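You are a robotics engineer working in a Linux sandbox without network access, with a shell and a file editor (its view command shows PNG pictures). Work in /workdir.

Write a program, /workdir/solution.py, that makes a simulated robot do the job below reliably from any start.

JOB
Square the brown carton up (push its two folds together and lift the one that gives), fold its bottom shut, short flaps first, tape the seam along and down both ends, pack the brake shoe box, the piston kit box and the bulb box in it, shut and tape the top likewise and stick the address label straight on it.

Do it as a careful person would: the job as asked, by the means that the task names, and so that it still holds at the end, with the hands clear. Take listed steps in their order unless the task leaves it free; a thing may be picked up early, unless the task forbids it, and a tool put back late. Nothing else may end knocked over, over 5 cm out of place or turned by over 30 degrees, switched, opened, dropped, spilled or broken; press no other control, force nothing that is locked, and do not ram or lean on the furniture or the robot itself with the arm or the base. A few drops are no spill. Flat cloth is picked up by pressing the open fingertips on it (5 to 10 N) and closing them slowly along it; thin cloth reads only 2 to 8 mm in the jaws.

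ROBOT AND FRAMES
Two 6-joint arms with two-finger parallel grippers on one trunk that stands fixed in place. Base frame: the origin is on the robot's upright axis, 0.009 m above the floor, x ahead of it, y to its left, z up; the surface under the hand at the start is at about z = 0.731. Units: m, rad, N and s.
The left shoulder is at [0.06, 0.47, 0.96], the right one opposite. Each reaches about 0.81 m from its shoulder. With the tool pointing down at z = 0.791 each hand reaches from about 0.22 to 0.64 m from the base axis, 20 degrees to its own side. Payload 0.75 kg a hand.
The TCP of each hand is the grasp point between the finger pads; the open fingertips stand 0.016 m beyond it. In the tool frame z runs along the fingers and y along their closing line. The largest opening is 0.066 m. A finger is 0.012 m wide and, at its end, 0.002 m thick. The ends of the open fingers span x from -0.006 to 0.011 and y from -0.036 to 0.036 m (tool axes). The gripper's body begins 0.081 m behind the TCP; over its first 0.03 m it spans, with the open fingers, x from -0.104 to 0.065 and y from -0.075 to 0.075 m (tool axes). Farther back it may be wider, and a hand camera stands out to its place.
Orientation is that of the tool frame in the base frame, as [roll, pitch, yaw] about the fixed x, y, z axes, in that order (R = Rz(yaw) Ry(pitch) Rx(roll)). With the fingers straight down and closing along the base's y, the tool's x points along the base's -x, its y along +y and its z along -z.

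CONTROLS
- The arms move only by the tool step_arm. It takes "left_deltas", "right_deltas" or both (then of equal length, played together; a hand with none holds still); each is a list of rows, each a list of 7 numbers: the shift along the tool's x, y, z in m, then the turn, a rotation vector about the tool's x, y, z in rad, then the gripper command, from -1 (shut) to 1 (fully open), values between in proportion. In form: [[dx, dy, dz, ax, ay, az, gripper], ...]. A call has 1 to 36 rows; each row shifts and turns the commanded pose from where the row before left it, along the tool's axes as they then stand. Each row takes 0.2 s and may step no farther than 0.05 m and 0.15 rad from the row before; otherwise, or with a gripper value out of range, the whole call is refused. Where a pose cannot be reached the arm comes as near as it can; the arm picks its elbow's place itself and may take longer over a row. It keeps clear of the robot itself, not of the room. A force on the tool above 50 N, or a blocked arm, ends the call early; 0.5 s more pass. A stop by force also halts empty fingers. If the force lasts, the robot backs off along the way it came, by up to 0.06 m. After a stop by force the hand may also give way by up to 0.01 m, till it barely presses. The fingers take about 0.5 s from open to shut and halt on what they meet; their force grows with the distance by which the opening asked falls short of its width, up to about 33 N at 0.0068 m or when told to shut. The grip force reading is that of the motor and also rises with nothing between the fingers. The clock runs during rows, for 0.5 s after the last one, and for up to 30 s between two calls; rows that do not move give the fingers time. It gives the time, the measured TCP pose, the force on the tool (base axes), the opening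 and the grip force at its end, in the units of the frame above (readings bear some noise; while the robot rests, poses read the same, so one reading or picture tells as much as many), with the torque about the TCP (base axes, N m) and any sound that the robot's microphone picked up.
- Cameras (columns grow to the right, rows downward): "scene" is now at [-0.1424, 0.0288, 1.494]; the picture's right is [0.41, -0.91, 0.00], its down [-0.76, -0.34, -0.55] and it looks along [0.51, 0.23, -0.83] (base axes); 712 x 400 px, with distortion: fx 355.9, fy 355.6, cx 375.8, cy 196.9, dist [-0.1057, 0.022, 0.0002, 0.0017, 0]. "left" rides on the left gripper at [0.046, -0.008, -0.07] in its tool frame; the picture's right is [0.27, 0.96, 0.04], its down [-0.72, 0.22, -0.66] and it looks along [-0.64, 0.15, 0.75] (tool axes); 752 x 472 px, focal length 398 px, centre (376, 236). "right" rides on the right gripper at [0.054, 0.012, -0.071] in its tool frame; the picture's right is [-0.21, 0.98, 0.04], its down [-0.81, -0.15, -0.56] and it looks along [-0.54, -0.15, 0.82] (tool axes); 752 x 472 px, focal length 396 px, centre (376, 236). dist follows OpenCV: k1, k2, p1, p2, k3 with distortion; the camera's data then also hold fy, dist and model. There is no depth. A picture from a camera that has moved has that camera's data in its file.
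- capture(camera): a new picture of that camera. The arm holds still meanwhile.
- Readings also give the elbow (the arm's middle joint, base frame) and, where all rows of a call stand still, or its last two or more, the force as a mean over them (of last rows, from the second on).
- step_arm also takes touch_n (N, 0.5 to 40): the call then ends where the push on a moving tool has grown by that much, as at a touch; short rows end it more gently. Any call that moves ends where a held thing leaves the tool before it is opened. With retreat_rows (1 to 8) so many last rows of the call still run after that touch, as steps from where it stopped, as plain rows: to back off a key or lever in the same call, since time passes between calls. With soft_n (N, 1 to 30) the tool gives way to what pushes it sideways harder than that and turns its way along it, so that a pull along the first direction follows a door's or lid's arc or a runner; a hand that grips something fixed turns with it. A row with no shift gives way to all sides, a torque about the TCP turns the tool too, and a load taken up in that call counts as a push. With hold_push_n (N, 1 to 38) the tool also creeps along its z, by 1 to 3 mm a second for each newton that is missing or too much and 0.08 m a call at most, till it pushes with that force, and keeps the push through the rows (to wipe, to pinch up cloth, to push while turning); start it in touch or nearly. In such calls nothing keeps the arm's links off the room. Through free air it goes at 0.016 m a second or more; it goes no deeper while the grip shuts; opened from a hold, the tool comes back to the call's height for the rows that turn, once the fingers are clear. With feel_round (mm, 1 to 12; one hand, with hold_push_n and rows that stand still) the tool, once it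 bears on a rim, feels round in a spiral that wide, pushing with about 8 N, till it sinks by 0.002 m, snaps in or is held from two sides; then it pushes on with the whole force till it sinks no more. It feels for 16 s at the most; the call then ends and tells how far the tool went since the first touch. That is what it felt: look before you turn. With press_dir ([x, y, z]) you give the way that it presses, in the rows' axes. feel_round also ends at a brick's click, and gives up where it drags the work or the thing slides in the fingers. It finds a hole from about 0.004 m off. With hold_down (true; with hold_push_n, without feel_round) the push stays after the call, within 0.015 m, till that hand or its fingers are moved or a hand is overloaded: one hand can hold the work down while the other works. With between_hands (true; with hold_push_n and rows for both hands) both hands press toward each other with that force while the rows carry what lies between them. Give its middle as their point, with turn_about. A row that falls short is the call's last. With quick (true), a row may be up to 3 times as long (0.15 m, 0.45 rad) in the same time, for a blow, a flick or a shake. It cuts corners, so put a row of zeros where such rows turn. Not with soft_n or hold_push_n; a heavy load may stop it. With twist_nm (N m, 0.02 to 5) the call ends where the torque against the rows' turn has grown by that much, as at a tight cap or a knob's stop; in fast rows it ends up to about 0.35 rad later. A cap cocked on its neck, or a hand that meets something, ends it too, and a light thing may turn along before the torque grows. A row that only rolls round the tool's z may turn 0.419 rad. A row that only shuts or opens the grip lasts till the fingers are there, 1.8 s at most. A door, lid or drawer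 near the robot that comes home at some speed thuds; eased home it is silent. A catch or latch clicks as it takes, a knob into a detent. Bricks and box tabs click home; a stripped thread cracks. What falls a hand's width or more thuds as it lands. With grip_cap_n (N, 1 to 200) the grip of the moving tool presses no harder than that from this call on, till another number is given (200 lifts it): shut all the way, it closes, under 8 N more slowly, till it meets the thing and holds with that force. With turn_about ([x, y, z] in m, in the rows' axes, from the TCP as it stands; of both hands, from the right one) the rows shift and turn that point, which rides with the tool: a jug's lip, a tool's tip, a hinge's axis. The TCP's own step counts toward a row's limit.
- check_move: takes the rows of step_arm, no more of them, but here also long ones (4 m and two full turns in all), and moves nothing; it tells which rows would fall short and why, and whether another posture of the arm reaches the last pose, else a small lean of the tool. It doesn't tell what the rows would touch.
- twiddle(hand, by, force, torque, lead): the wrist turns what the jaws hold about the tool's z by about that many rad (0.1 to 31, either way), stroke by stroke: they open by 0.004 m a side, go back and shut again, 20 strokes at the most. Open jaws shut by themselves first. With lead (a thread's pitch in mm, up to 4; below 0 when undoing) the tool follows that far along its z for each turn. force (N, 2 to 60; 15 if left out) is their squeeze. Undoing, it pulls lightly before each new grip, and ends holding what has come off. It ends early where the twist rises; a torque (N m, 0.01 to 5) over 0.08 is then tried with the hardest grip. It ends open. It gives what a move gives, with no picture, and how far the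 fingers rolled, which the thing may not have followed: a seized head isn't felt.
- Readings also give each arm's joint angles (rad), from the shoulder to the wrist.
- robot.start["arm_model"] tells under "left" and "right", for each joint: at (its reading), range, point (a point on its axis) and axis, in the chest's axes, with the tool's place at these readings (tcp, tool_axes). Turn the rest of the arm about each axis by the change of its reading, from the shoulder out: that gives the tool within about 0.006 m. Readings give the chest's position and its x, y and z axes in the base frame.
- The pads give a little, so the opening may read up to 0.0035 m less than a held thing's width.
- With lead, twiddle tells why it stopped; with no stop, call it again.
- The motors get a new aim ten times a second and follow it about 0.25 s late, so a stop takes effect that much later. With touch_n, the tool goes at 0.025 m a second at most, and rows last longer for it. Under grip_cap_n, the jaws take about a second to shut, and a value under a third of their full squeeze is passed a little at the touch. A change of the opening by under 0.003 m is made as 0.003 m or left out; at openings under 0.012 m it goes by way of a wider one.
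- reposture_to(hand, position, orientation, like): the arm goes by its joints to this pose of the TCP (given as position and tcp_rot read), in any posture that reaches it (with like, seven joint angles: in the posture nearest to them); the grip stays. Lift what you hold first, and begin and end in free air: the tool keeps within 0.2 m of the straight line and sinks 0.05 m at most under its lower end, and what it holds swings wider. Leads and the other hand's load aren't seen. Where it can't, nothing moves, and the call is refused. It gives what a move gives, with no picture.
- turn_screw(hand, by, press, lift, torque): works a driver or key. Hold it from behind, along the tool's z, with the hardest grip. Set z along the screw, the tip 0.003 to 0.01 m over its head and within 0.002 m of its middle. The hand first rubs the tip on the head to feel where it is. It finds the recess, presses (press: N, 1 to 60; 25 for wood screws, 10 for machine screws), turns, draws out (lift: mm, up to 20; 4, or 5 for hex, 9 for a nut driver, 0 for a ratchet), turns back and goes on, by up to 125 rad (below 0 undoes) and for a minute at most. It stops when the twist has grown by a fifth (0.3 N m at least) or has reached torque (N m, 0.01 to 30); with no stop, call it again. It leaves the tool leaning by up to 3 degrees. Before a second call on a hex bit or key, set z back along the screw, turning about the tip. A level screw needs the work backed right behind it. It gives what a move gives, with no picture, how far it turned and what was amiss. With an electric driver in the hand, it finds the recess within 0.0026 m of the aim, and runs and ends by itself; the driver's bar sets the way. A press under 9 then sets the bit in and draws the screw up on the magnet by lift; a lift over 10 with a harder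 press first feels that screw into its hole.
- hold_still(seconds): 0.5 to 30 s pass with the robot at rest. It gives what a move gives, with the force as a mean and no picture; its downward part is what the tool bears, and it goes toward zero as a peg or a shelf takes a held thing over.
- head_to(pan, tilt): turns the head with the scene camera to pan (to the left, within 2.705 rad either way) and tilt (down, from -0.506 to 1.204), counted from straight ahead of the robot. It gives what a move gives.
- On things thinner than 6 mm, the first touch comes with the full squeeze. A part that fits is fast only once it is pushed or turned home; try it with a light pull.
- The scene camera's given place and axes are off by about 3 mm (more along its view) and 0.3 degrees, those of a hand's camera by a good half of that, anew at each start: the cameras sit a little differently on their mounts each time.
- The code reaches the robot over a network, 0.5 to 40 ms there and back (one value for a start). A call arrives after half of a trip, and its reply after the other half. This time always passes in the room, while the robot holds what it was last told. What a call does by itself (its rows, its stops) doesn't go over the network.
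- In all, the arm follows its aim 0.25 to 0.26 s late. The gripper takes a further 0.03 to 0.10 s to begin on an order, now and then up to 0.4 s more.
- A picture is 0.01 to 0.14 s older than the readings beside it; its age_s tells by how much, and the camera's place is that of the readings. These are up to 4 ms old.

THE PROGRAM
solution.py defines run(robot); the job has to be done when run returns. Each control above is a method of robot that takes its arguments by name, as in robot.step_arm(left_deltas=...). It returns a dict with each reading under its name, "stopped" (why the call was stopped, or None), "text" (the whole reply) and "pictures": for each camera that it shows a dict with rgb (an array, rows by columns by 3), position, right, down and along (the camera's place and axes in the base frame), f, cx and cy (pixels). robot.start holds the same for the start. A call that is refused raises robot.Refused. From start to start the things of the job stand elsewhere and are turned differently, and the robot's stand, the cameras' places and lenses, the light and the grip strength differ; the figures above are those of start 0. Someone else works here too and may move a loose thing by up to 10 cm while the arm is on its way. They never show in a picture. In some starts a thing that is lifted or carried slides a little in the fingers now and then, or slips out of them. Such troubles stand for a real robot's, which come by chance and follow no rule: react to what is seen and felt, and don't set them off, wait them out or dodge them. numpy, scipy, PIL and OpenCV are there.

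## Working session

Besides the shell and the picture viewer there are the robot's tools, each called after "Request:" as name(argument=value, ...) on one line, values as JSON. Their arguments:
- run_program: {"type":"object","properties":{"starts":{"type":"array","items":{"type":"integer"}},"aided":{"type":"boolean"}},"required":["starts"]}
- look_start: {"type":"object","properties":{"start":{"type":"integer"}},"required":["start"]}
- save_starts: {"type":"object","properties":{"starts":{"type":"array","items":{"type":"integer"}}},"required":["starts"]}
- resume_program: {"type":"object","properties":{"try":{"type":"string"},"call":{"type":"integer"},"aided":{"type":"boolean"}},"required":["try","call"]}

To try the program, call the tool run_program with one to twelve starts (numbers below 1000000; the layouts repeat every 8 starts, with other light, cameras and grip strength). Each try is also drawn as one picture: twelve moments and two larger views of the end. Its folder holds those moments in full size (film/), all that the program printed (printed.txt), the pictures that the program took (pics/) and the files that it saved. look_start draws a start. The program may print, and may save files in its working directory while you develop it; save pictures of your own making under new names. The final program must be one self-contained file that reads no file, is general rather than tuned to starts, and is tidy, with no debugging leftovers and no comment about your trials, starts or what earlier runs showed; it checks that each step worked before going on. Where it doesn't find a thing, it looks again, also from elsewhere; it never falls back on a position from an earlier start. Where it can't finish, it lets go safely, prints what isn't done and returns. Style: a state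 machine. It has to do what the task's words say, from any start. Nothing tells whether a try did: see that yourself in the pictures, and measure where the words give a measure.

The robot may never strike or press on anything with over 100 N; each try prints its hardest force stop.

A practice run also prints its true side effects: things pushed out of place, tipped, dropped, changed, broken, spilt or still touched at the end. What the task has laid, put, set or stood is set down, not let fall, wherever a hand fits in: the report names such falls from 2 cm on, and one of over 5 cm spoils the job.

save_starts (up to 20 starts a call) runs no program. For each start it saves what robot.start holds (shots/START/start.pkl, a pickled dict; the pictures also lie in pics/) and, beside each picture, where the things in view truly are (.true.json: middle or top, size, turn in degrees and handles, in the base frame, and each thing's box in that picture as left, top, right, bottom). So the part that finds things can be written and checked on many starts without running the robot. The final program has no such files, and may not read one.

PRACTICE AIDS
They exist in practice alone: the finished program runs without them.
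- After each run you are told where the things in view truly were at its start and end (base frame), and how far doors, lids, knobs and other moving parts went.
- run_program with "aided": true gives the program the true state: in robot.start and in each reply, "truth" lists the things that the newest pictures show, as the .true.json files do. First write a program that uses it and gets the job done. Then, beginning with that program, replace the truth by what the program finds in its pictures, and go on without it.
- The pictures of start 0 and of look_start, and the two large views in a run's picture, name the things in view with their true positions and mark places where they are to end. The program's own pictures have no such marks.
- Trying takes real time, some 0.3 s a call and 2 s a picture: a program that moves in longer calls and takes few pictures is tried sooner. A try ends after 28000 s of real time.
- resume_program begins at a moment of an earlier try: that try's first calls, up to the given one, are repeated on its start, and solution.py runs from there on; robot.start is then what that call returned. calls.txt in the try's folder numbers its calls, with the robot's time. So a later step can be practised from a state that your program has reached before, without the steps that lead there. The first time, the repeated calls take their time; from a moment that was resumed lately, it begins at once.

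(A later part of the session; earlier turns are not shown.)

```bash
cd /workdir && cat p/b_things.py
```

```text
# ---------------------------------------------------------------- the things, as sets of convex solids

LENGTH, WIDTH, HEIGHT, CARD, FLAP = 0.22, 0.15, 0.101, 0.004, 0.0755
NEAR, RIGHT, FAR, LEFT = range(4)
LYING, STANDING, UPRIGHT = WIDTH / 2 + CARD, HEIGHT / 2 + FLAP, (HEIGHT + CARD) / 2

GUN_GRIP = Pose(vec(-0.041, -0.017, 0.009), np.diag([1.0, -1, -1]))
GUN_ROLLER, ROLLER_RADIUS, GUN_THICKNESS, GUN_WEIGHT = vec(0.141, -0.05, 0), 0.0125, 0.058, 3.5

LABEL_LENGTH, LABEL_WIDTH, FEEDER_HEIGHT = 0.114, 0.076, 0.0755

BROWN, ORANGE, WHITE = vec(1, 0, -1), vec(0.5, -0.2, -0.3), vec(0.1, 0.1, 0.1)
BLUE, RED, YELLOW = vec(-0.6, 0, 0.6), vec(0.6, -0.9, 0.3), vec(0, 0.6, -0.6)
BOXES = {'brake shoe box': (BLUE, vec(0.115, 0.055, 0.042)), 'piston kit box': (RED, vec(0.075, 0.055, 0.045)),
         'bulb box': (YELLOW, vec(0.075, 0.038, 0.038))}

CUBE = np.array([(x, y, z) for x in (-0.5, 0.5) for y in (-0.5, 0.5) for z in (-0.5, 0.5)])
HANDLE = np.vstack([CUBE * (vec(0.1205, 0.0148, 0.026) + axis * 0.007) for axis in (X, Y, Z)])
DECK = vec(-0.13, 0, 0.54) + CUBE * (0.6, 1.2, 0.6)
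DRUM = np.array([level(angle) / 2 + Z * z for angle in np.arange(24) * np.pi / 12 for z in (-0.5, 0.5)])
FINGER = np.array([(x, y, z) for z, xs, thickness in ((16, (-4, 11), 2), (-30, (-17, 24), 20), (-52, (-25, 30), 24), (-79, (-17, 24), 24))
                   for x in xs for y in (0, thickness)]) / 1000
MOTOR = np.array([(x, y, z) for x, z in ((-100, -98), (-117, -126), (-74, -146), (-38, -140), (-38, -120)) for y in (-25, 25)]) / 1000


def solid(frame, middle, size, form=CUBE):
    return frame.p + (middle + form * size) @ frame.R.T


def hand_solids(pose, gap):
    fingers = [solid(pose, Y * side * gap / 2, (1, side, 1), FINGER) for side in (-1, 1)]
    return fingers + [solid(pose, (0.004, 0, -0.092), (0.041, 0.15, 0.025)), solid(pose, (0.045, 0, -0.084), (0.041, 0.042, 0.022)),
                      solid(pose, 0, 1, MOTOR), solid(pose, (-0.005, 0, -0.165), (0.066, 0.06, 0.14))]


@cache
def hand_points(gap):
    """Spots along the edges of a hand, in its own axes."""
    faces = np.vstack([part[ConvexHull(part).simplices] for part in hand_solids(Pose(np.zeros(3), np.eye(3)), gap)])
    return np.unique(np.linspace(faces, np.roll(faces, 1, 1), 9).reshape(-1, 3).round(4), axis=0)


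def arm_solids(hand, q, gap):
    base = turn(Z, SIDE[hand] * q[0])
    upper = Pose(SHOULDER[hand], base @ turn(Y, q[1] + ELBOW_CRANK))
    lower = Pose(upper.at(0, 0, UPPER_ARM), base @ turn(Y, q[1] + q[2]))
    return hand_solids(forward(hand, q), gap) + [solid(link, Z * 0.14, (0.07, 0.08, 0.36)) for link in (lower, upper)]


def distance(points, block):
    """How near the points come to a solid made from CUBE; below zero if one is inside."""
    edges = block[[4, 2, 1]] - block[0]
    lengths = norm(edges, axis=1)
    beyond = np.abs((points - block.mean(0)) @ edges.T) / lengths - lengths / 2
    return np.min(norm(np.maximum(beyond, 0), axis=1) + np.minimum(beyond.max(1), 0))


def room(hand, pose, blocks):
    """The least of a hand pose's margins: to the end of its reach, to its joints' ends and to the blocks."""
    reach = spare_reach(hand, pose) - 0.008
    if reach <= 0:
        return reach
    points = solid(pose, 0, 1, hand_points(round(pose.gap or 0, 3)))
    return min(reach, max(map(joint_room, postures(hand, pose))) / 6, *(distance(points, block) for block in (DECK, *blocks)))


def roomiest(hand, poses, blocks, enough=0.008):
    """The first of the poses that has enough room, or else the one with the most."""
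    return max(poses, key=lambda pose: min(room(hand, pose, blocks), enough))


@dataclass
class Thing:
    p: np.ndarray
    R: np.ndarray
    shape: np.ndarray = 0.0
    name: str = ''
    at = Pose.at
    surround, print_size, likeness, turn_deg = 13, 0, 0.55, 45
    spread = (0.02, 0.02, 0, 0.2)

    def varied(self, change):
        """The thing shifted by change[:3], turned by change[3] and reshaped by the rest."""
        return replace(self, p=self.p + change[:3], R=turn(Z, change[3]) @ self.R, shape=self.shape + change[4:] if len(change) > 4 else self.shape)

    def near(self, other, within, within_deg):
        return norm(self.p - other.p) < within and self.R[:, 0] @ other.R[:, 0] > cos(rad(within_deg))

    def blocks(self):
        """The room that the hands keep out of."""
        return self.solids()


@dataclass
class Carton(Thing):
    """p is the tube's middle; R has x along the long walls and z toward the end that is worked on.

    shape holds the angle between the walls, those of the four flaps at that end and that of the other end's near flap."""
    name: str = 'carton'
    colour = BROWN
    spread = (0.02, 0.02, 0, 0.2, 0.1, 0.15, 0.15, 0.15, 0.15, 0.04)

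    def wall(self, side):
        """The middle of a wall, with x along it and y inward."""
        along = (X, level(self.shape[0]), -X, -level(self.shape[0]))
        R = self.R @ turn(Z, heading(along[side]))
        return Pose(self.p + self.R @ along[side - 1] * (WIDTH, LENGTH)[side % 2] / 2 - R[:, 1] * CARD / 2, R)

    def flap(self, side, angle, end=1):
        """The middle of a flap's crease, with z along the flap as it stands at that angle."""
        wall = self.wall(side)
        return Pose(wall.at(0, 0, end * (HEIGHT / 2 - CARD * (side % 2))), wall.R @ turn(X, -end * angle))

    def varied(self, change):
        """As the angle between the walls changes, the near wall stays where it is."""
        moved, reshaped = super().varied(change[:4]), super().varied(change)
        return replace(reshaped, p=reshaped.p + moved.wall(NEAR).p - reshaped.wall(NEAR).p)

    def flap_deg(self, side):
        return deg(self.shape[1 + side])

    def folded(self, *flaps_deg):
        return replace(self, shape=vec(self.shape[0], *rad(flaps_deg), self.shape[5]))

    def sprung_back(self):
        return self.folded(*np.minimum(deg(self.shape[1:5]), (48, 88, 0.55 * self.flap_deg(FAR) if self.flap_deg(FAR) > 60 else 50, 88)))

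    def lid(self):
        """The middle of the seam once the flaps are shut."""
        return Pose(self.at(0, 0, (HEIGHT + CARD) / 2), self.R)

    def solids(self):
        panels = []
        for side, length in enumerate((LENGTH, WIDTH) * 2):
            panels.append(solid(self.wall(side), 0, (length, CARD, HEIGHT - 2 * CARD * (side % 2))))
            for end, angle in ((1, self.shape[1 + side]), (-1, self.shape[5] if side == NEAR else np.pi / 2 * (self.shape[5] > 1))):
                panels.append(solid(self.flap(side, angle, end), Z * end * FLAP / 2, (length - 0.0063, CARD, FLAP)))
        return panels

    def blocks(self):
        corners = (np.vstack(self.solids()) - self.p) @ self.R
        return [solid(self, (corners.max(0) + corners.min(0)) / 2, np.ptp(corners, axis=0))]


class Box(Thing):
    """p is the middle of its foot; shape is its size over the usual one."""
    surround, likeness, turn_deg = 7, 0.72, 90
    spread = (0.01, 0.01, 0, 0.2, 0.04)

    @property
    def colour(self):
        return BOXES[self.name][0]

    @property
    def size(self):
        return BOXES[self.name][1] * self.shape

    @property
    def hold(self):
        """The fingertips' distance from its end and top and the hand's dip with which both fit in the carton and it hangs level."""
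        return (0.045, 0.013, 72) if self.size[0] > 0.1 else (0.036, 0.02, 65)

    def solids(self):
        return [solid(self, Z * self.size[2] / 2, self.size)]

    def patches(self, eye):
        """How much colour its parts add: its top and its front bear white letters and a white band."""
        parts = [(1, (0, 0, 0.5), (1, 1, 1)), (-1, (0, -0.2, 1), (1, 0.38, 0)), (-0.3, (0, 0.23, 1), (0.88, 0.26, 0))]
        if (eye - self.p) @ self.R[:, 1] < -self.size[1] / 2:
            parts += [(-1, (0, -0.5, 0.3), (1, 0, 0.38)), (-0.3, (0, -0.5, 0.73), (0.88, 0, 0.26))]
        return [(shade, solid(self, 0.98 * self.size * middle, 0.98 * self.size * size)) for shade, middle, size in parts]


@dataclass
class Gun(Thing):
    """Lies on its side, with x from the handle toward the roller."""
    name: str = 'tape gun'
    colour, likeness, turn_deg = ORANGE, 0.65, 180

    def solids(self):
        return [solid(self, (-0.088, -0.017, 0), 1, HANDLE), solid(self, (0.036, 0.0105, 0.001), (0.107, 0.107, 0.048), DRUM)]

    def blocks(self):
        parts = (-0.088, -0.017, 0.13, 0.022), (0.036, 0.01, 0.106, 0.07), (0.036, 0.01, 0.07, 0.106), (0.11, -0.03, 0.085, 0.065)
        return [solid(self, (x, y, 0), (length, width, GUN_THICKNESS)) for x, y, length, width in parts]


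@dataclass
class Label(Thing):
    """x runs along it, away from the end that hangs over the feeder."""
    name: str = 'label'
    colour, surround, print_size = WHITE, 61, 0.008

    def solids(self):
        return [solid(self, 0, (LABEL_LENGTH, LABEL_WIDTH, 0))]

    def blocks(self):
        parts = (0.0265, 0.118, 0.12), (0, LABEL_LENGTH, LABEL_WIDTH)
        return [solid(self, (x, 0, -FEEDER_HEIGHT / 2), (length, width, FEEDER_HEIGHT)) for x, length, width in parts]
```

```bash
cd /workdir && cat p/c_eyes.py
```

```text
# ---------------------------------------------------------------- eyes

CAMERAS = ('left', 'right', 'scene')
OFFSET_SPREAD = vec(0.008, 0.007, 0.005, 0.04, 0.04, 0.04)
SEAT_SPREAD = vec(0.004, 0.004, 0.001, 0.006, 0.006, 0.001)
MOUNT_SPREAD = np.outer([0.5, 0.5, 1.3], [0.002, 0.002, 0.004, 0.004, 0.004, 0.004])


class View:
    """A picture and the place that it was taken from."""

    def __init__(self, name, picture, arms, mount_error):
        self.name, self.tints = name, {}
        self.rgb = cv2.GaussianBlur(np.asarray(picture['rgb'], np.float32), (0, 0), 0.6)
        self.lens = np.array([[picture['f'], 0, picture['cx'] - 0.5], [0, picture.get('fy', picture['f']), picture['cy'] - 0.5], [0, 0, 1]])
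        self.distortion = vec(*picture.get('dist', [0] * 5))
        self.given = Pose(vec(*picture['position']), np.column_stack([picture[axis] for axis in ('right', 'down', 'along')]))
        self.reading = arms.reading(name) if name in HANDS else None
        self.place(arms, mount_error)
        self.blind = np.zeros(self.rgb.shape[:2], np.uint8)
        for hand in HANDS:
            self.ignore(arms.solids(hand)[:2 if hand == name else None], 17 if name in HANDS else 5)

    def place(self, arms, mount_error):
        name, self.camera = self.name, self.given @ nudge(mount_error)
        if name in HANDS:
            self.camera = arms.seat[name] @ forward(name, self.reading + arms.offset[name]) @ forward(name, self.reading).inverse() @ self.camera

    def project(self, points):
        x, y, z = ((points - self.camera.p) @ self.camera.R).T
        x, y = x / np.maximum(z, 0.002), y / np.maximum(z, 0.002)
        k1, k2, p1, p2, k3 = self.distortion
        r = np.minimum(x * x + y * y, 2.0)
        gain = 1 + r * (k1 + r * (k2 + r * k3)) + 2 * (p1 * y + p2 * x)
        return np.stack([x * gain + p2 * r, y * gain + p1 * r], -1) * self.lens.diagonal()[:2] + self.lens[:2, 2]

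    def on_level(self, pixel, z):
        flat = cv2.undistortPoints(vec(*pixel).reshape(1, 1, 2), self.lens, self.distortion).ravel()
        ray = self.camera.R @ vec(*flat, 1)
        return self.camera.p + ray * (z - self.camera.p[2]) / ray[2]

    def cover(self, solids):
        mask = np.zeros_like(self.blind)
        for corners in solids:
            if np.max((corners - self.camera.p) @ self.camera.R[:, 2]) > 0:
                cv2.fillConvexPoly(mask, cv2.convexHull(np.int32(self.project(corners).clip(-2e4, 2e4).round())), 1)
        return mask

    def ignore(self, solids, margin=5):
        self.blind |= cv2.dilate(self.cover(solids), np.ones((margin, margin)))

    def tint(self, thing):
        """How much of a thing's colour each pixel has, measured against the light around it, with its print filled in."""
        if thing.name not in self.tints:
            tint = np.float32(self.rgb @ thing.colour) / (cv2.blur(self.rgb.sum(2), (thing.surround, thing.surround)) + 30)
            span = 1 + 2 * int(thing.print_size * self.lens[0, 0] / norm(thing.p - self.camera.p) / 2)
            self.tints[thing.name] = cv2.morphologyEx(tint, cv2.MORPH_CLOSE, cv2.getStructuringElement(cv2.MORPH_ELLIPSE, (span, span)))
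        return self.tints[thing.name]

    def outline(self, solids):
        """Spots on the solids' outline, as weights of their corners, with the outward normals in the picture."""
        corners = np.vstack(solids)
        weights, normals, hulls = [np.zeros((0, len(corners)))], [np.zeros((0, 2))], []
        for own in np.split(np.eye(len(corners)), np.cumsum([len(part) for part in solids])[:-1]):
            if np.min((own @ corners - self.camera.p) @ self.camera.R[:, 2]) < 0.01:
                continue
            own = own[cv2.convexHull(np.float32(self.project(own @ corners)), returnPoints=False).ravel()]
            pixels, sides = self.project(own @ corners), []
            for a, b, start, step in zip(own, np.roll(own, -1, 0), pixels, np.roll(pixels, -1, 0) - pixels):
                normal, count = vec(step[1], -step[0]) / (norm(step) + 1e-9), min(30, round(norm(step) / 3))
                sides.append([*normal, normal @ start])
                weights.append(a + np.outer(np.arange(0.5, count) / max(count, 1), b - a))
                normals.append(np.tile(normal, (count, 1)))
            hulls.append(np.array(sides))
        weights, normals = np.vstack(weights), np.vstack(normals)
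        pixels = self.project(weights @ corners)
        free = sample(self.blind, pixels, order=0, cval=1) == 0
        for sides in hulls:
            for out in (0.4, 2.5):
                free &= np.max((pixels + normals * out) @ sides[:, :2].T - sides[:, 2], axis=1) > 0
        return weights[free], normals[free]

    def edges(self, thing, reach):
        """Pairs spots on a thing's outline with the pixels within reach at which its colour ends."""
        solids = thing.solids()
        weights, normals = self.outline(solids)
        pixels, steps = self.project(weights @ np.vstack(solids)), np.arange(-reach - 3, reach + 3.1, 0.5)
        lines = pixels[:, None] + normals[:, None] * steps[:, None]
        drop = -gaussian_filter1d(sample(self.tint(thing), lines, order=1, mode='nearest'), 2, order=1, mode='nearest')
        hidden = maximum_filter1d(sample(self.blind, lines, order=0, cval=1), 9) > 0
        peak = (drop >= maximum_filter1d(drop, 3)) & (drop > 0.005) & ~hidden & (np.abs(steps) <= reach)
        merit = peak * (np.minimum(drop, 0.016) + 0.2 * drop) * (1 - 0.4 * (steps / reach) ** 2)
        rows = np.flatnonzero(peak.any(1))
        best = merit[rows].argmax(1)
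        before, top, after = (drop[rows, best + i] for i in (-1, 0, 1))
        out = steps[best] + 0.25 * (before - after) / (before - 2 * top + after - 1e-9)
        return Edges(self, weights[rows], normals[rows], pixels[rows] + normals[rows] * out[:, None], len(pixels))


@dataclass
class Edges:
    view: View
    weights: np.ndarray
    normals: np.ndarray
    pixels: np.ndarray
    sought: int

    def misfit(self, corners):
        return np.sum((self.view.project(self.weights @ corners) - self.pixels) * self.normals, axis=1)


def sample(image, pixels, **options):
    return map_coordinates(image, [pixels[..., 1], pixels[..., 0]], **options)


def solve(misfit, x, scale):
    """Figures of unit spread that leave the least misfit, where strays well beyond scale count for little."""
    start = misfit(x)
    slope = np.column_stack([misfit(x + step) - start for step in np.eye(len(x)) * 1e-3]) * 1e3
    step = np.zeros(len(x))
    for _ in range(12):
        weighted = slope.T / (scale ** 2 + (start + slope @ step) ** 2)
        step = -np.linalg.solve(weighted @ slope + np.eye(len(x)), weighted @ start + x)
    return x + step


def search(view, thing, turns_deg, radius):
    """The thing moved to where, within a radius, its shape stands out best in its colour."""
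    seen = np.float32(1 - view.blind)
    tint = np.clip(view.tint(thing), 0, 0.16) * seen
    zone = cv2.erode(view.cover([solid(Pose(thing.p, np.eye(3)), 0, (2 * radius, 2 * radius, 0), DRUM)]), None)
    best, found = -np.inf, thing
    for angle in rad(turns_deg):
        turned = thing.varied(vec(0, 0, 0, angle))
        inside = view.cover(turned.solids())
        whole = cv2.dilate(inside, np.ones((11, 11)))
        x, y, width, height = cv2.boundingRect(whole)
        if not width:
            continue
        means = []
        for part, unseen in ((inside, 0), (whole - inside, 0.08)):
            kernel = np.float32(part[y:y + height, x:x + width]) / part.sum()
            total, share = (cv2.filter2D(image, -1, kernel, borderType=cv2.BORDER_CONSTANT) for image in (tint, seen))
            means.append((total + unseen * 0.2 * (1 - share)) / (0.2 + 0.8 * share))
        contrast = np.where(zone, means[0] - means[1], -np.inf)
        row, column = np.unravel_index(contrast.argmax(), contrast.shape)
        if contrast[row, column] > best:
            shift = vec(column - x - width // 2, row - y - height // 2)
            best, found = contrast[row, column], replace(turned, p=view.on_level(view.project(thing.p) + shift, thing.p[2]))
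    return found


def refine(view, thing, *more_views):
    """Fits a thing's outline to pictures, and gives the share of the outline that is found there."""
    if isinstance(thing, Box):
        return match(view, thing)
    basis = np.diag(thing.spread)[np.nonzero(thing.spread)]
    x = np.zeros(len(basis))

    def misfit(values):
        corners = np.vstack(thing.varied(values @ basis).solids())
        return np.concatenate([edges.misfit(corners) for edges in found])

    for close, distant in ((20, 8), (14, 6), (8, 4), (4, 2.5), (2.5, 2.5)):
        found = [each.edges(thing.varied(x @ basis), close if each.name in HANDS else distant) for each in (view, *more_views)]
        x = solve(misfit, x, (close if view.name in HANDS else distant) / 4)
    return thing.varied(x @ basis), np.sum(np.abs(misfit(x)) < 1.25) / max(20, sum(edges.sought for edges in found))


def match(view, box):
    """Fits a box's print to a picture, either way round, and gives how well the two agree."""
    stride = 3 if view.name in HANDS else 1
    window = view.cover([solid(box, Z * 0.02, box.size + (0.06, 0.06, 0))]) > view.blind
    pixels = np.argwhere(window[::stride, ::stride])[:, ::-1] * stride
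    if len(pixels) < 200:
        return box, 0.0
    tint = sample(cv2.blur(view.tint(box), (stride, stride)), pixels, order=0)
    tint = np.maximum(tint, np.median(tint))

    def placed(values):
        return replace(box, shape=1.0).varied(np.insert(values, 2, 0) * box.spread)

    def unlikeness(values):
        picture = np.zeros(len(pixels))
        for shade, corners in placed(values).patches(view.camera.p):
            sides = ConvexHull(view.project(corners), qhull_options='QJ').equations
            picture += shade * np.clip(0.5 - np.max(sides[:, :2] @ pixels.T + sides[:, 2:], axis=0) / (2 + stride), 0, 1)
        picture -= picture.mean()
        return 0.001 * values[3] ** 2 - picture @ tint / (norm(picture) * norm(tint - tint.mean()) + 1e-9)

    starts = [vec(0, 0, angle / box.spread[3], 0) + np.eye(5, 4) - 0.2 for angle in (0, np.pi)]
    best = min((minimize(unlikeness, start[0], method='Nelder-Mead', options={'initial_simplex': start, 'xatol': 0.02}) for start in starts), key=lambda fit: fit.fun)
    return placed(best.x), -best.fun


def locate(view, thing):
    """Seeks a thing on the part of the table around the place where it is thought to be."""
    thing = search(view, thing, range(-thing.turn_deg, thing.turn_deg + 1, 15), 0.29)
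    return refine(view, search(view, thing, range(-9, 10, 3), 0.04))


def table_edge(view, middle):
    """A frame on the table's front edge with x inward: the line across which the top's colour ends."""
    def colours(points):
        pixels = view.project(points.reshape(-1, 3))
        return np.stack([sample(plane, pixels, order=1) for plane in view.rgb.transpose(2, 0, 1)], -1), sample(view.blind, pixels, order=0) == 0

    rgb, seen = colours(middle + np.mgrid[-0.05:0.1:0.01, -0.35:0.35:0.01, 0:1].T)
    top = np.median(rgb[seen], axis=0)
    strip = np.mgrid[-0.0225:0.025:0.005, -0.35:0.3:0.02, 0:1].T.reshape(-1, 3)

    def contrast(frame):
        rgb, seen = colours(solid(frame, 0, 1, strip))
        return np.sum(np.sign(strip[:, 0]) * seen * (np.exp(-(norm(rgb / top - 1, axis=1) / 0.4) ** 2) - 0.5))
    return max((Pose(middle - X * away, turn(Z, angle)) for away in np.arange(0.06, 0.24, 0.005) for angle in rad(range(-30, 31, 2))), key=contrast)


def tape_runs(view, start, end, across):
    """Whether a line is taped all along: the tape is much less blue than the card beside it."""
    points = np.linspace(start, end, 2 + int(norm(end - start) / 0.006))[:, None] + np.linspace(-0.05, 0.05, 21)[:, None] * across
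    pixels = view.project(points.reshape(-1, 3))
    red, blue = (sample(view.rgb[..., plane], pixels, order=1).reshape(-1, 21) for plane in (0, 2))
    paleness = blue / (red + 1)
    share = np.median(paleness[:, 8:13], axis=1) / np.median(paleness[:, np.r_[:3, -3:0]])
    log('  tape', I_(share * 100))  #D
    return np.all(share < 0.85)


class Eyes:
    def __init__(self, robot, arms):
        self.robot, self.arms = robot, arms
        self.mount_error = {camera: np.zeros(6) for camera in CAMERAS}

    def view(self, camera='scene'):
        self.arms.reply = {**self.arms.reply, **self.robot.capture(camera=camera)}
        return View(camera, self.arms.reply['pictures'][camera], self.arms, self.mount_error[camera])

    def face(self, point=None, attempt=0):
        """Turns the head to a point, or straight ahead."""
        self.arms.reply = self.robot.head_to(pan=0.0 if point is None else float(heading(point)), tilt=(0.95, 0.85, 1.05)[attempt % 3])

    def find_carton(self, view):
        carton = Carton(vec(0.42, -0.08, 0.745), np.column_stack([-Y, Z, -X]), rad([2, 0, 0, 0, 0, 0]))
        found, share = locate(view, carton)
        return found.varied(vec(0, 0, 0, 0, *carton.shape - found.shape))

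    def follow(self, *guesses, camera='scene', masks=()):
        """The guess that fits best, as it stands now; what is not where it was is sought, also with the head turned."""
        thing = guesses[0]
        for attempt in range(3 if camera == 'scene' else 1):
            if attempt:
                self.face(thing.p, attempt)
            view = self.view(camera)
            view.ignore(masks, 3)
            fits = [(*refine(view, guess), guess) for guess in guesses]
            if max(fit[1] for fit in fits) < 0.85:
                fits += [(*locate(view, guess), guess) for guess in guesses]
            found, share, _ = max(fits, key=lambda fit: fit[1] - 2 * min(0.06, norm(fit[0].p - fit[2].p)) * (len(guesses) > 1))
            seen(thing, found, share)  #D
            if attempt:
                self.face()
            if share > thing.likeness:
                return found
        raise Trouble(f'the {thing.name} is not to be seen as it should stand')

    def confirm(self, thing, camera='scene', within=0.01):
        """Makes sure, just before a touch, that nobody has moved the thing, and gives it as seen now."""
        found, share = refine(self.view(camera), thing)
        seen(thing, found, share, 'confirm')  #D
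        require(share > 0.8 * thing.likeness and norm(found.p - thing.p) < within, f'the {thing.name} has moved')
        return found

    def find_rest(self, carton):
        """The table's front edge, the gun, the label and the boxes; each is masked once it is found."""
        middle, masks, things = vec(*carton.p[:2], carton.wall(NEAR).p[2] - CARD / 2), carton.solids(), []
        for guess in (Gun(middle + vec(0.03, -0.35, GUN_THICKNESS / 2), np.eye(3)),
                      *[Box(middle + vec(0.05, 0.3, 0), np.eye(3), 1.0, name) for name in BOXES],
                      Label(middle + vec(0.2, 0.33, FEEDER_HEIGHT), np.eye(3))):
            things.append(self.follow(guess, masks=masks))
            masks += things[-1].blocks()
        view = self.view()
        view.ignore([*masks, DECK + Z * 0.05])
        return table_edge(view, middle), things[0], things[-1], things[1:-1]

    def calibrate(self, views, carton):
        """Finds the errors of the arms and cameras and the flat carton's place that explain all the views."""
        arms, found = self.arms, []
        asked = {hand: arms.aim[hand] - arms.offset[hand] for hand in HANDS}
        spread = np.r_[OFFSET_SPREAD, OFFSET_SPREAD, SEAT_SPREAD, SEAT_SPREAD, MOUNT_SPREAD.ravel(), 0.02, 0.02, 0.015, 0.05]

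        def assume(values):
            errors = (values * spread)[:-4].reshape(-1, 6)
            arms.offset, self.mount_error = dict(zip(HANDS, errors)), dict(zip(CAMERAS, errors[4:]))
            arms.seat = {hand: nudge(error, SHOULDER[hand]) for hand, error in zip(HANDS, errors[2:])}
            for view in views:
                view.place(arms, self.mount_error[view.name])
            return carton.varied((values * spread)[-4:])

        def misfits(values):
            corners = np.vstack(assume(values).solids())
            return [edges.misfit(corners) for edges in found]

        x = np.zeros(len(spread))
        for reach in (50, 30, 16, 8, 4, 2):
            moved = assume(x)
            found = [view.edges(moved, reach if view.name in HANDS else min(reach, 8)) for view in views]
            x = solve(lambda values: np.concatenate(misfits(values)), x, reach / 3)
        shares = [np.sum(np.abs(misfit) < 1.5) / max(20, edges.sought) for misfit, edges in zip(misfits(x), found)]
        arms.aim = {hand: asked[hand] + arms.offset[hand] for hand in HANDS}
        return assume(x), shares
```

```bash
cd /workdir && sed -n 1,370p p/d_job.py
```

```text
# ---------------------------------------------------------------- the job

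PARK = {hand: Pose(vec(0.33, -0.35 * SIDE[hand], 1.12), axes(-Z, -X)) for hand in HANDS}
VIEWPOINTS = ((0, 55, 0, 0.36), (-35, 55, 10, 0.3), (-30, 65, 80, 0.3), (0, 75, 130, 0.3), (20, 60, 60, 0.22), (35, 55, -10, 0.3),
              (30, 65, -80, 0.3), (0, 75, -130, 0.3), (-20, 60, -60, 0.22))
STAND_PLACE = ((0.38, 0.03), (-0.085, 0.045), (rad(-69), 0.05))
FOLDING_DRIFT = vec(0.008, 0, 0, rad(7))
WORK_PLACE = ((0.385, 0.03), (-0.085, 0.045), (rad(-63), 0.05))
REST_PLACE = ((0.38, 0.05), (-0.08, 0.08), (rad(-75), 0.2))
PACK_PLACE = ((0.35, 0.05), (-0.04, 0.06), (rad(-90), 0.17))
FOLD_SPANS = ((0, 0.053), (0.01, 0.036), (-0.01, 0.036), (0.018, 0.02), (-0.018, 0.02))
SHIFTING = (0, 13, 13, 0.028), (0, 13, 13, 0)
SQUEEZE, CROSSING, MOST_DROOP_DEG = 13, 0.23, 50
STEPS = ('square the carton up', 'shut and tape the bottom', 'pack the boxes', 'shut and tape the top', 'stick the label on')
SHUTTING = ('true_up', 'fold_short', 'fold_far', 'fold_near', 'hold_flaps', 'take_gun', 'right_gun', 'tape', 'check_tape')
STEP_BACK = {**dict.fromkeys(SHUTTING, 'check_place'), 'put_gun': 'check_tape', 'fetch_box': 'pick_box', 'place_box': 'pick_box'}


def clamp(middle, yaw, roll_deg, dips_deg, clearance, gap=0.043):
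    """Both hands' fingertips on the end walls; they hold only while the dips stay under about 16 degrees."""
    along = level(yaw)
    up, poses = turn(along, rad(roll_deg)) @ Z, {}
    for hand, dip in zip(HANDS, rad(dips_deg)):
        inward = -SIDE[hand] * along
        spot = middle - inward * (LENGTH / 2 + CARD + clearance + 0.006 * abs(sin(dip)))
        poses[hand] = fingertips(spot, axes(inward * cos(dip) - up * sin(dip), -up), gap)
    return poses


def pinch(carton, hand, side, angle_deg, gap=None):
    """The hand at its own end of a long flap that stands at that angle."""
    flap = carton.flap(side, rad(angle_deg))
    inward = -SIDE[hand] * carton.R[:, 0]
    R = axes(inward * cos(rad(22)) - flap.R[:, 2] * sin(rad(22)), -flap.R[:, 2])
    return fingertips(flap.at(0, 0, 0.048) - inward * (LENGTH / 2 - 0.022), R, gap)


def gun_grip(gun, gap=None):
    """The right hand on the handle, a little askew if the wrist could not turn far enough otherwise."""
    grip = Pose(gun.p, gun.R) @ GUN_GRIP
    return roomiest('right', [Pose(grip.p, turn(Z, skew) @ grip.R, gap) for skew in rad([0, 4, -4, 8, -8])], [])


def gun_raised(gun, share):
    """The way up from the table: an arc about the gun's head, which may stay down as it swivels in the jaws, then straight on."""
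    angle, arm = min(1.6 * share ** 2, rad(MOST_DROOP_DEG)), GUN_ROLLER[0] - GUN_GRIP.p[0]
    return gun_grip(gun).moved(arm * (gun.R[:, 0] * (1 - cos(angle)) + Z * (sin(angle) + 1.6 * share ** 2 - angle)))


def gun_at(lid, along, height, lean_deg):
    """The gun's pose for a place of the roller; the handle leans by lean_deg the way the gun travels."""
    u, lean = lid.R[:, 0], rad(lean_deg)
    R = np.column_stack([u * sin(lean) - Z * cos(lean), u * cos(lean) + Z * sin(lean), -lid.R[:, 1]])
    return Pose(lid.at(along, 0, height) - R @ GUN_ROLLER, R)


def steady(lid, up):
    """The left hand on the lid's far corner, out of the gun's way."""
    away = lid.R @ level(rad(124))
    return fingertips(lid.at(-0.097, 0.058, up), axes(dipped(-away, 55), np.cross(Z, away)), 0)


def viewing(hand, target, aside_deg, dip_deg, roll_deg, away):
    """The hand pose from which its camera sees a target above the fingers."""
    sight = dipped(level(heading(target - SHOULDER[hand]) + SIDE[hand] * rad(aside_deg)), dip_deg)
    R = turn(sight, SIDE[hand] * rad(roll_deg)) @ axes(sight, -Z) @ turn(Y, rad(28))
    return Pose(target - sight * away - R @ vec(0.05, 0, -0.07), R, WIDE)


def box_grip(box, way, lean_deg, from_end, bite, dip_deg):
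    """The left hand across a box, dipped along it one way or the other and leaning toward the robot."""
    (length, width, height), along = box.size, box.R[:, 0] * way * np.sign(box.R[:, 0] @ level(rad(-80)))
    lean = rad(lean_deg) * np.sign(np.cross(Z, along) @ (box.p - SHOULDER['left']))
    jut = (bite + width / 2 * abs(sin(lean))) * np.tan(lean)
    top = Pose(box.p + along * (length / 2 - from_end) + Z * height, turn(along, lean))
    gap = width * cos(lean) + abs(jut) + 0.016
    return top @ fingertips(-Z * bite - np.cross(Z, along) * jut / 2, axes(dipped(along, dip_deg), -along), min(gap, WIDE), x=0)


def box_slot(carton, slot, box, height):
    """The left hand with a box at a height over its place: slots 1 and -1 are at the carton's ends, 0 between them."""
    w, (from_end, bite, dip_deg) = carton.R[:, 1], box.hold
    lean, aside, across = mix((rad(12), -0.03, 0.012), (rad(18) * slot, 0.059 * slot, 0.069 - from_end), np.interp(height, [0.075, CROSSING], [1, 0]))
    spot = carton.at(aside, across, 0.009 - HEIGHT / 2 + height + box.size[2] - bite + abs(sin(lean)) * box.size[1] / 2)
    return fingertips(spot, turn(w, -lean) @ axes(dipped(w, dip_deg), -w), x=0)


class Job:
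    """A state machine: each state is a method that does one step, checks it and names the next state."""

    def __init__(self, robot):
        self.arms = Arms(robot)
        self.eyes = Eyes(robot, self.arms)
        self.state = 'survey'
        self.upright = self.far_creased = False
        self.table = self.carton = self.gun = self.label = None
        self.boxes, self.other_stances = [], []
        self.gun_place = self.taken_at = self.set_at = None
        self.failed, self.troubles, self.steps_done = None, Counter(), 0

    def run(self):
        while self.state != 'done':
            checkpoint(self)  #D
            try:
                self.state = getattr(self, self.state)()
            except (Trouble, self.arms.robot.Refused) as trouble:
                print(f'{self.state}: {trouble}')
                note(f'TROUBLE {trouble}')  #D
                self.troubles[self.state] += 1
                self.failed = self.failed if self.state == 'recover' else self.state
                self.state = 'recover' if self.troubles['recover'] < 4 else 'give_up'
        checkpoint(self)  #D

    def recover(self):
        """Frees and parks the hands, and goes back far enough to try the failed step again."""
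        arms, clear = self.arms, PARK['left'].p[2] - 0.08
        has_gun = self.gun_place is not None and arms.gap['right'] == 0 and arms.width('right') > 0.015
        if self.failed in ('fold_far', 'fold_near'):
            arms.jaws('left', 0.03)
        arms.withdraw('right', *((0, clear + 0.1) if has_gun else (0.04, clear)))
        arms.swing(right=arms.aim['right'] * (0.3, 1, 1, 1, 1, 1))
        arms.withdraw('left', 0 if self.taken_at else 0.04, clear)
        if has_gun:
            self.put_gun()
        arms.swing(**PARK)
        if self.failed != 'lay_label':
            self.let_go()
        return STEP_BACK.get(self.failed, self.failed) if self.troubles[self.failed] < 4 else 'give_up'

    def let_go(self):
        """Puts what the left hand holds back where it was taken, and opens the hand."""
        arms, grip, self.taken_at = self.arms, self.taken_at, None
        if grip and arms.gap['left'] == 0 and (arms.width('left') > 0.02 or not self.boxes):
            grip = replace(grip, gap=None)
            arms.swing(left=grip.back(0.05).moved(Z * 0.06))
            arms.line(0.008, left=grip)
            arms.jaws('left', arms.width('left') + 0.014)
            arms.line(left=grip.back(0.09))
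            arms.swing(left=PARK['left'])
        arms.jaws('left', WIDE)

    def give_up(self):
        with suppress(Trouble, self.arms.robot.Refused):
            self.let_go()
        print('Not done: ' + '; '.join(STEPS[self.steps_done:]))
        return 'done'

    def look(self):
        self.carton = self.eyes.follow(self.carton, *self.other_stances)
        return self.carton

    def inspect(self, hand, thing, away=0.24):
        """Looks at a thing closely with a hand's camera."""
        poses = [viewing(hand, thing.p, 0, dip_deg, 0, away) for dip_deg in (70, 60, 50, 40, 33)]
        self.arms.swing(**{hand: roomiest(hand, poses, self.blocks() + self.carton.blocks(), 0.02)})
        return self.eyes.follow(thing, camera=hand)

    def blocks(self, but=None):
        return [block for thing in (self.gun, self.label, *self.boxes) if thing is not but for block in thing.blocks()]

    def survey(self):
        arms, eyes = self.arms, self.eyes
        eyes.face(attempt=self.troubles['survey'])
        for hand in HANDS:
            arms.take_up(hand)
        arms.swing(**PARK)
        views = [eyes.view()]
        carton = eyes.find_carton(views[0])
        for hand in HANDS:
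            for viewpoint in VIEWPOINTS:
                pose = viewing(hand, carton.at(SIDE[hand] * 0.06, 0, 0), *viewpoint)
                if spare_reach(hand, pose) > 0.02 and joint_room(best_posture(hand, [pose])) > 0.1:
                    arms.swing(**{hand: pose})
                    views.append(eyes.view(hand))
            arms.swing(**{hand: PARK[hand]})
        views.append(eyes.view())
        self.carton, shares = eyes.calibrate(views, carton)
        log('shares', I_(np.array(shares) * 100))  #D
        require(min(shares[0], shares[-1], np.median(shares)) > 0.55, 'the pictures of the flat carton do not agree')
        eyes.face()
        self.table, self.gun, self.label, self.boxes = eyes.find_rest(self.carton)
        return 'square'

    def square(self):
        """Pushes the folds together, lifts the right one and takes it well past upright, since the card springs back."""
        arms, carton, blocks = self.arms, self.look(), self.blocks()
        u, foot = carton.R[:, 0], carton.wall(NEAR).at(0, -CARD / 2, 0)

        def at_fold(hand, along, height, tilt_deg, aside, gap):
            outward = SIDE[hand] * u
            spot = foot + outward * LENGTH / 2 + u * along + np.cross(Z, u) * aside + Z * height
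            return fingertips(spot, axes(dipped(-outward, 90 - tilt_deg), outward), gap, x=-0.004)

        spans = {hand: max(FOLD_SPANS, key=lambda span: min(0.003, room(hand, at_fold(hand, along, 0.008, 22, *span), blocks)))
                 for hand, along in zip(HANDS, (-0.005, WIDTH + 0.005))}

        def left(angle_deg, slide, off=0.0, up=0.0):
            along, height = np.interp(angle_deg, [24, 78], [-0.005, slide]), np.interp(angle_deg, [14, 24, 50, 100], [0.003, 0.011, 0.018, 0.022])
            return at_fold('left', along - off, height + up, np.interp(angle_deg, [18, 40, 65, 102], [18, 30, 37, 57]), *spans['left'])

        def right(angle_deg, slide, off=0.0, up=0.0):
            along, height = WIDTH * level(rad(angle_deg))[:2] + 0.002 * level(rad(angle_deg / 2))[:2]
            along += np.interp(angle_deg, [24, 78], [-0.008, slide])
            tilt_deg = np.interp(angle_deg, [60, 90, 105, 135], [25, 10, 0, -12]) - np.interp(off, [0, 0.011], [0, 5])
            return at_fold('right', along + off, CARD + height + up, tilt_deg, *spans['right'])

        slide = max(np.arange(0.06, 0.151, 0.01), key=lambda slide: min(0.005, room('left', left(102, slide, 0.012), blocks), room('right', right(135, slide), [])))
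        log(spans, slide)  #D

        def opened(angle_deg, share=1.0, hands=HANDS, behind=0.0):
            angle = rad(angle_deg)
            push = share * np.interp(angle_deg, [12, 24, 50], [20, 10, 7])
            force = -u * (push * cos(angle) + 1.5 * sin(angle)) - Z * push * sin(angle)
            poses = {'left': (left(angle_deg, slide), -u * (force @ u)), 'right': (right(angle_deg, slide - behind), force)}
            return {hand: arms.pressing(hand, *poses[hand]) for hand in hands}

        arms.swing(left=[left(0, 0, 0, 0.08), left(102, slide)], right=right(2.7, 0, 0.011, 0.07))
        self.eyes.confirm(carton)
        arms.line(0.01, left(0, 0), right(2.7, 0, 0.011), rest=2)
        up = 0
        for off in (0.007, 0.003, -0.002):
            up += 0.7 * (right(2.7, 0).p - arms.pose('right').p)[2]
            arms.line(0.005, right=right(2.7, 0, off, up))
        arms.sweep(lambda s: opened(2.7, s), 10)
        arms.sweep(lambda s: opened(2.7 + 12.3 * s), 7)
        note('up')  #D
        arms.sweep(lambda s: opened(15 + 65 * s), 30)
        note('80')  #D
        behind = (left(80, slide).p - arms.pose('left').p) @ u
        arms.sweep(lambda s: opened(80 + 22 * s, behind=behind * s), 12)
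        note('102', 'scene', behind)  #D
        arms.line(0.004, left(102, slide, 0.012))
        note('off')  #D
        arms.line(0.01, left(102, slide, 0.03, 0.06))
        arms.line(0.025, left(40, slide, 0.17, 0.2))
        note('gone')  #D
        arms.sweep(lambda s: opened(102 + 34 * s, hands=['right'], behind=behind), 16)
        note('136')  #D
        arms.sweep(lambda s: {'right': right(136 - 30 * s, slide - behind, 0, 0.035 * s)}, 14, rest=4)
        arms.line(0.025, right=right(60, slide, 0, 0.12))
        arms.swing(**PARK)
        self.carton = carton.varied(vec(*u * slide, 0, rad(81), 0, 0, 0, 0, 0))
        return 'check_square'

    def check_square(self):
        require(self.look().shape[0] > rad(68), 'the carton has sprung back')
        self.steps_done = 1
        return 'stand'

    def stand(self):
        self.carry(STAND_PLACE, (0, 13, 13, 0.033), (-90, -8, -13, 0.012), self.work_needs)
        return 'true_up'

    def true_up(self):
        """Squeezes the ends square, as the short flaps jam in a tube that is a few degrees out."""
        arms, carton = self.arms, self.look()

        def hands(clearance, up=0.0):
            poses = clamp(carton.at(0, 0, 0.01 + up), heading(carton.R[:, 0]), 0, (10, 10), clearance, WIDE)
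            return {hand: replace(pose, R=turn(Z, rad(2)) @ pose.R) for hand, pose in poses.items()}

        arms.swing(**hands(0.04, 0.1))
        arms.line(**hands(0.015))
        arms.line(0.003, **hands(0))
        arms.line(0.003, **{hand: arms.pressing(hand, pose, -SIDE[hand] * carton.R[:, 0] * 8) for hand, pose in hands(0).items()}, rest=3)
        note('true')  #D
        arms.line(0.003, **hands(0))
        arms.line(0.005, **hands(0.02))
        arms.line(**hands(0.04, 0.1))
        arms.swing(**PARK)
        self.carton = replace(carton, shape=vec(np.pi / 2, *carton.shape[1:]))
        return 'fold_short'

    def work_needs(self, carton):
        carton = carton if self.upright else carton.varied(FOLDING_DRIFT)
        turning = clamp(carton.at(0, -0.03, 0), heading(carton.R[:, 0]), 60, (12, 12), 0.015)
        taping = {'right': gun_at(carton.lid(), -0.125, -0.05, 59) @ GUN_GRIP}
        return [('left', steady(carton.lid(), 0.03)), *(taping if self.upright else turning).items()]

    def free_place(self, carton, place, needs):
        """The carton set down as near to a place as leaves room for it and for the hands' poses that needs() lists."""
        blocks = self.blocks()
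        wish, play = np.array(place).T
        foot = np.min(np.vstack(carton.solids())[:, 2])
        carton = carton.varied(vec(*wish[:2] - carton.p[:2], self.table.p[2] - foot, wish[2] - heading(carton.R[:, 0])))

        def merit(change):
            moved = carton.varied(change)
            hull, = moved.blocks()
            margins = [min(distance(hull, block), distance(block, hull)) - 0.02 * (place is PACK_PLACE) for block in blocks]
            margins.append((moved.p - self.table.p) @ self.table.R[:, 0] - 0.025)
            margins += [room(hand, pose, blocks) for hand, pose in needs(moved)]
            return -np.sum(np.exp(np.array(margins) / -0.006)) - 50 * norm(change * (1, 1, 1, 0.15)) ** 2

        steps = np.linspace(-1, 1, 7)
        return carton.varied(max((np.insert(play * (x, y, yaw), 2, 0) for x in steps for y in steps for yaw in steps[::3]), key=merit))

    def carry(self, place, first, last, needs=lambda carton: []):
        """Takes the carton between both hands and sets it down near a place, rolled as the hands roll.

        first and last hold the hands' roll, their two dips and the grip's height over the carton's middle."""
        arms, carton = self.arms, self.look()
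        if self.other_stances and carton.R[2] @ self.other_stances[0].R[2] > 0.9:
            first, last = SHIFTING
        quarter = turn(carton.R[:, 0], rad(last[0] - first[0]))
        lever = Z * first[3] + quarter[2] * last[3]
        corners = np.vstack(carton.solids()) - carton.p - lever
        goal = self.free_place(replace(carton, R=quarter @ carton.R), place, lambda moved: [
            *needs(moved), *clamp(moved.at(*carton.R.T @ lever), heading(moved.R[:, 0]), last[0], last[1:3], 0.01).items()])

        def hands(s, clearance, lift=0.0, squeeze=0):
            middle, yaw, roll, *dips = mix(*[(end.at(*carton.R.T @ lever), heading(end.R[:, 0]), *grip[:3])
                                             for end, grip in ((carton, first), (goal, last))], s)
            middle[2] = self.table.p[2] + lift - np.min(corners @ turn(carton.R[:, 0], rad(roll - first[0]))[2])
            poses = clamp(middle, yaw, roll, dips, clearance)
            return {hand: arms.pressing(hand, pose, squeeze * (Z / 10 - SIDE[hand] * level(yaw))) for hand, pose in poses.items()} if squeeze else poses

        arms.swing(**{hand: [hands(0, 0.04, 0.1)[hand], hands(0.5, 0)[hand], hands(1, 0)[hand]] for hand in HANDS})
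        self.eyes.confirm(carton)
        self.other_stances = [goal]
        arms.line(**hands(0, 0.012))
        arms.line(0.004, **hands(0, 0))
        arms.line(0.003, **hands(0, 0, 0, SQUEEZE), rest=2)
        note('squeezed', None)  #D
        arms.line(0.006, **hands(0, 0, 0.022, SQUEEZE))
        note('lifted')  #D
        arms.sweep(lambda s: hands(s, 0, 0.022, SQUEEZE), 24)
        note('moved')  #D
        arms.line(0.005, **hands(1, 0, 0, SQUEEZE))
        arms.line(0.004, **hands(1, 0))
        arms.line(0.005, **hands(1, 0.015, 0.002))
        arms.line(**hands(1, 0.03, 0.14))
        arms.swing(**PARK)
        require(self.look().R[2] @ goal.R[2] > 0.9, 'the carton has not turned over')
        require(self.carton.near(goal, 0.02, 7), 'the carton has not come to its place')
        self.other_stances, self.set_at = [], goal

    def fold_short(self):
        arms, carton = self.arms, self.look()
        u, w = carton.R[:, 0], carton.R[:, 1]
        left_camera = np.sign(w @ (carton.p - SHOULDER['left']))

        def push(angle_deg, off=0.0, up=0.0):
            dip_deg, poses = np.interp(angle_deg, [0, 50, 90, 145], [8, 45, 62, 80]), {}
            for hand, side, camera in (('left', LEFT, left_camera), ('right', RIGHT, -1)):
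                flap, R = carton.flap(side, rad(angle_deg)), turn(u, rad(-6 * camera)) @ axes(dipped(-SIDE[hand] * u, dip_deg), w * camera)
                pose = fingertips(flap.at(0, -CARD / 2 - off, 0.045) - w * camera * 0.004 + Z * up, R, 0)
                poses[hand] = arms.pressing(hand, pose, flap.R[:, 1] * (0 if off else 3))
            return poses

        arms.swing(**{hand: [push(0, 0.05, 0.02)[hand], push(90)[hand], push(140)[hand]] for hand in HANDS})
        arms.line(**push(0, 0.01))
        arms.line(0.004, **push(0))
        most = 130 if self.upright else 142
        for a, b in ((0, 35), (35, 65), (65, 100), (100, most)):
            arms.sweep(lambda s: push(a + (b - a) * s), 11)
            note(b)  #D
            require(max(norm(arms.lag(hand)) for hand in HANDS) < 0.024, 'a short flap is jammed')
        arms.sweep(lambda s: push(most - (most - 65) * s, 0.01 * s), 12)
        arms.line(**push(45, 0.03, 0.08))
        arms.swing(**PARK)
        self.carton = carton.folded(0, 68, 0, 68)
        return 'fold_far'

    def fold_far(self):
        arms, carton = self.arms, self.look()
        lid, start = carton.lid(), carton.flap_deg(FAR)
        u, w = carton.R[:, 0], carton.R[:, 1]

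        def hold(up):
```

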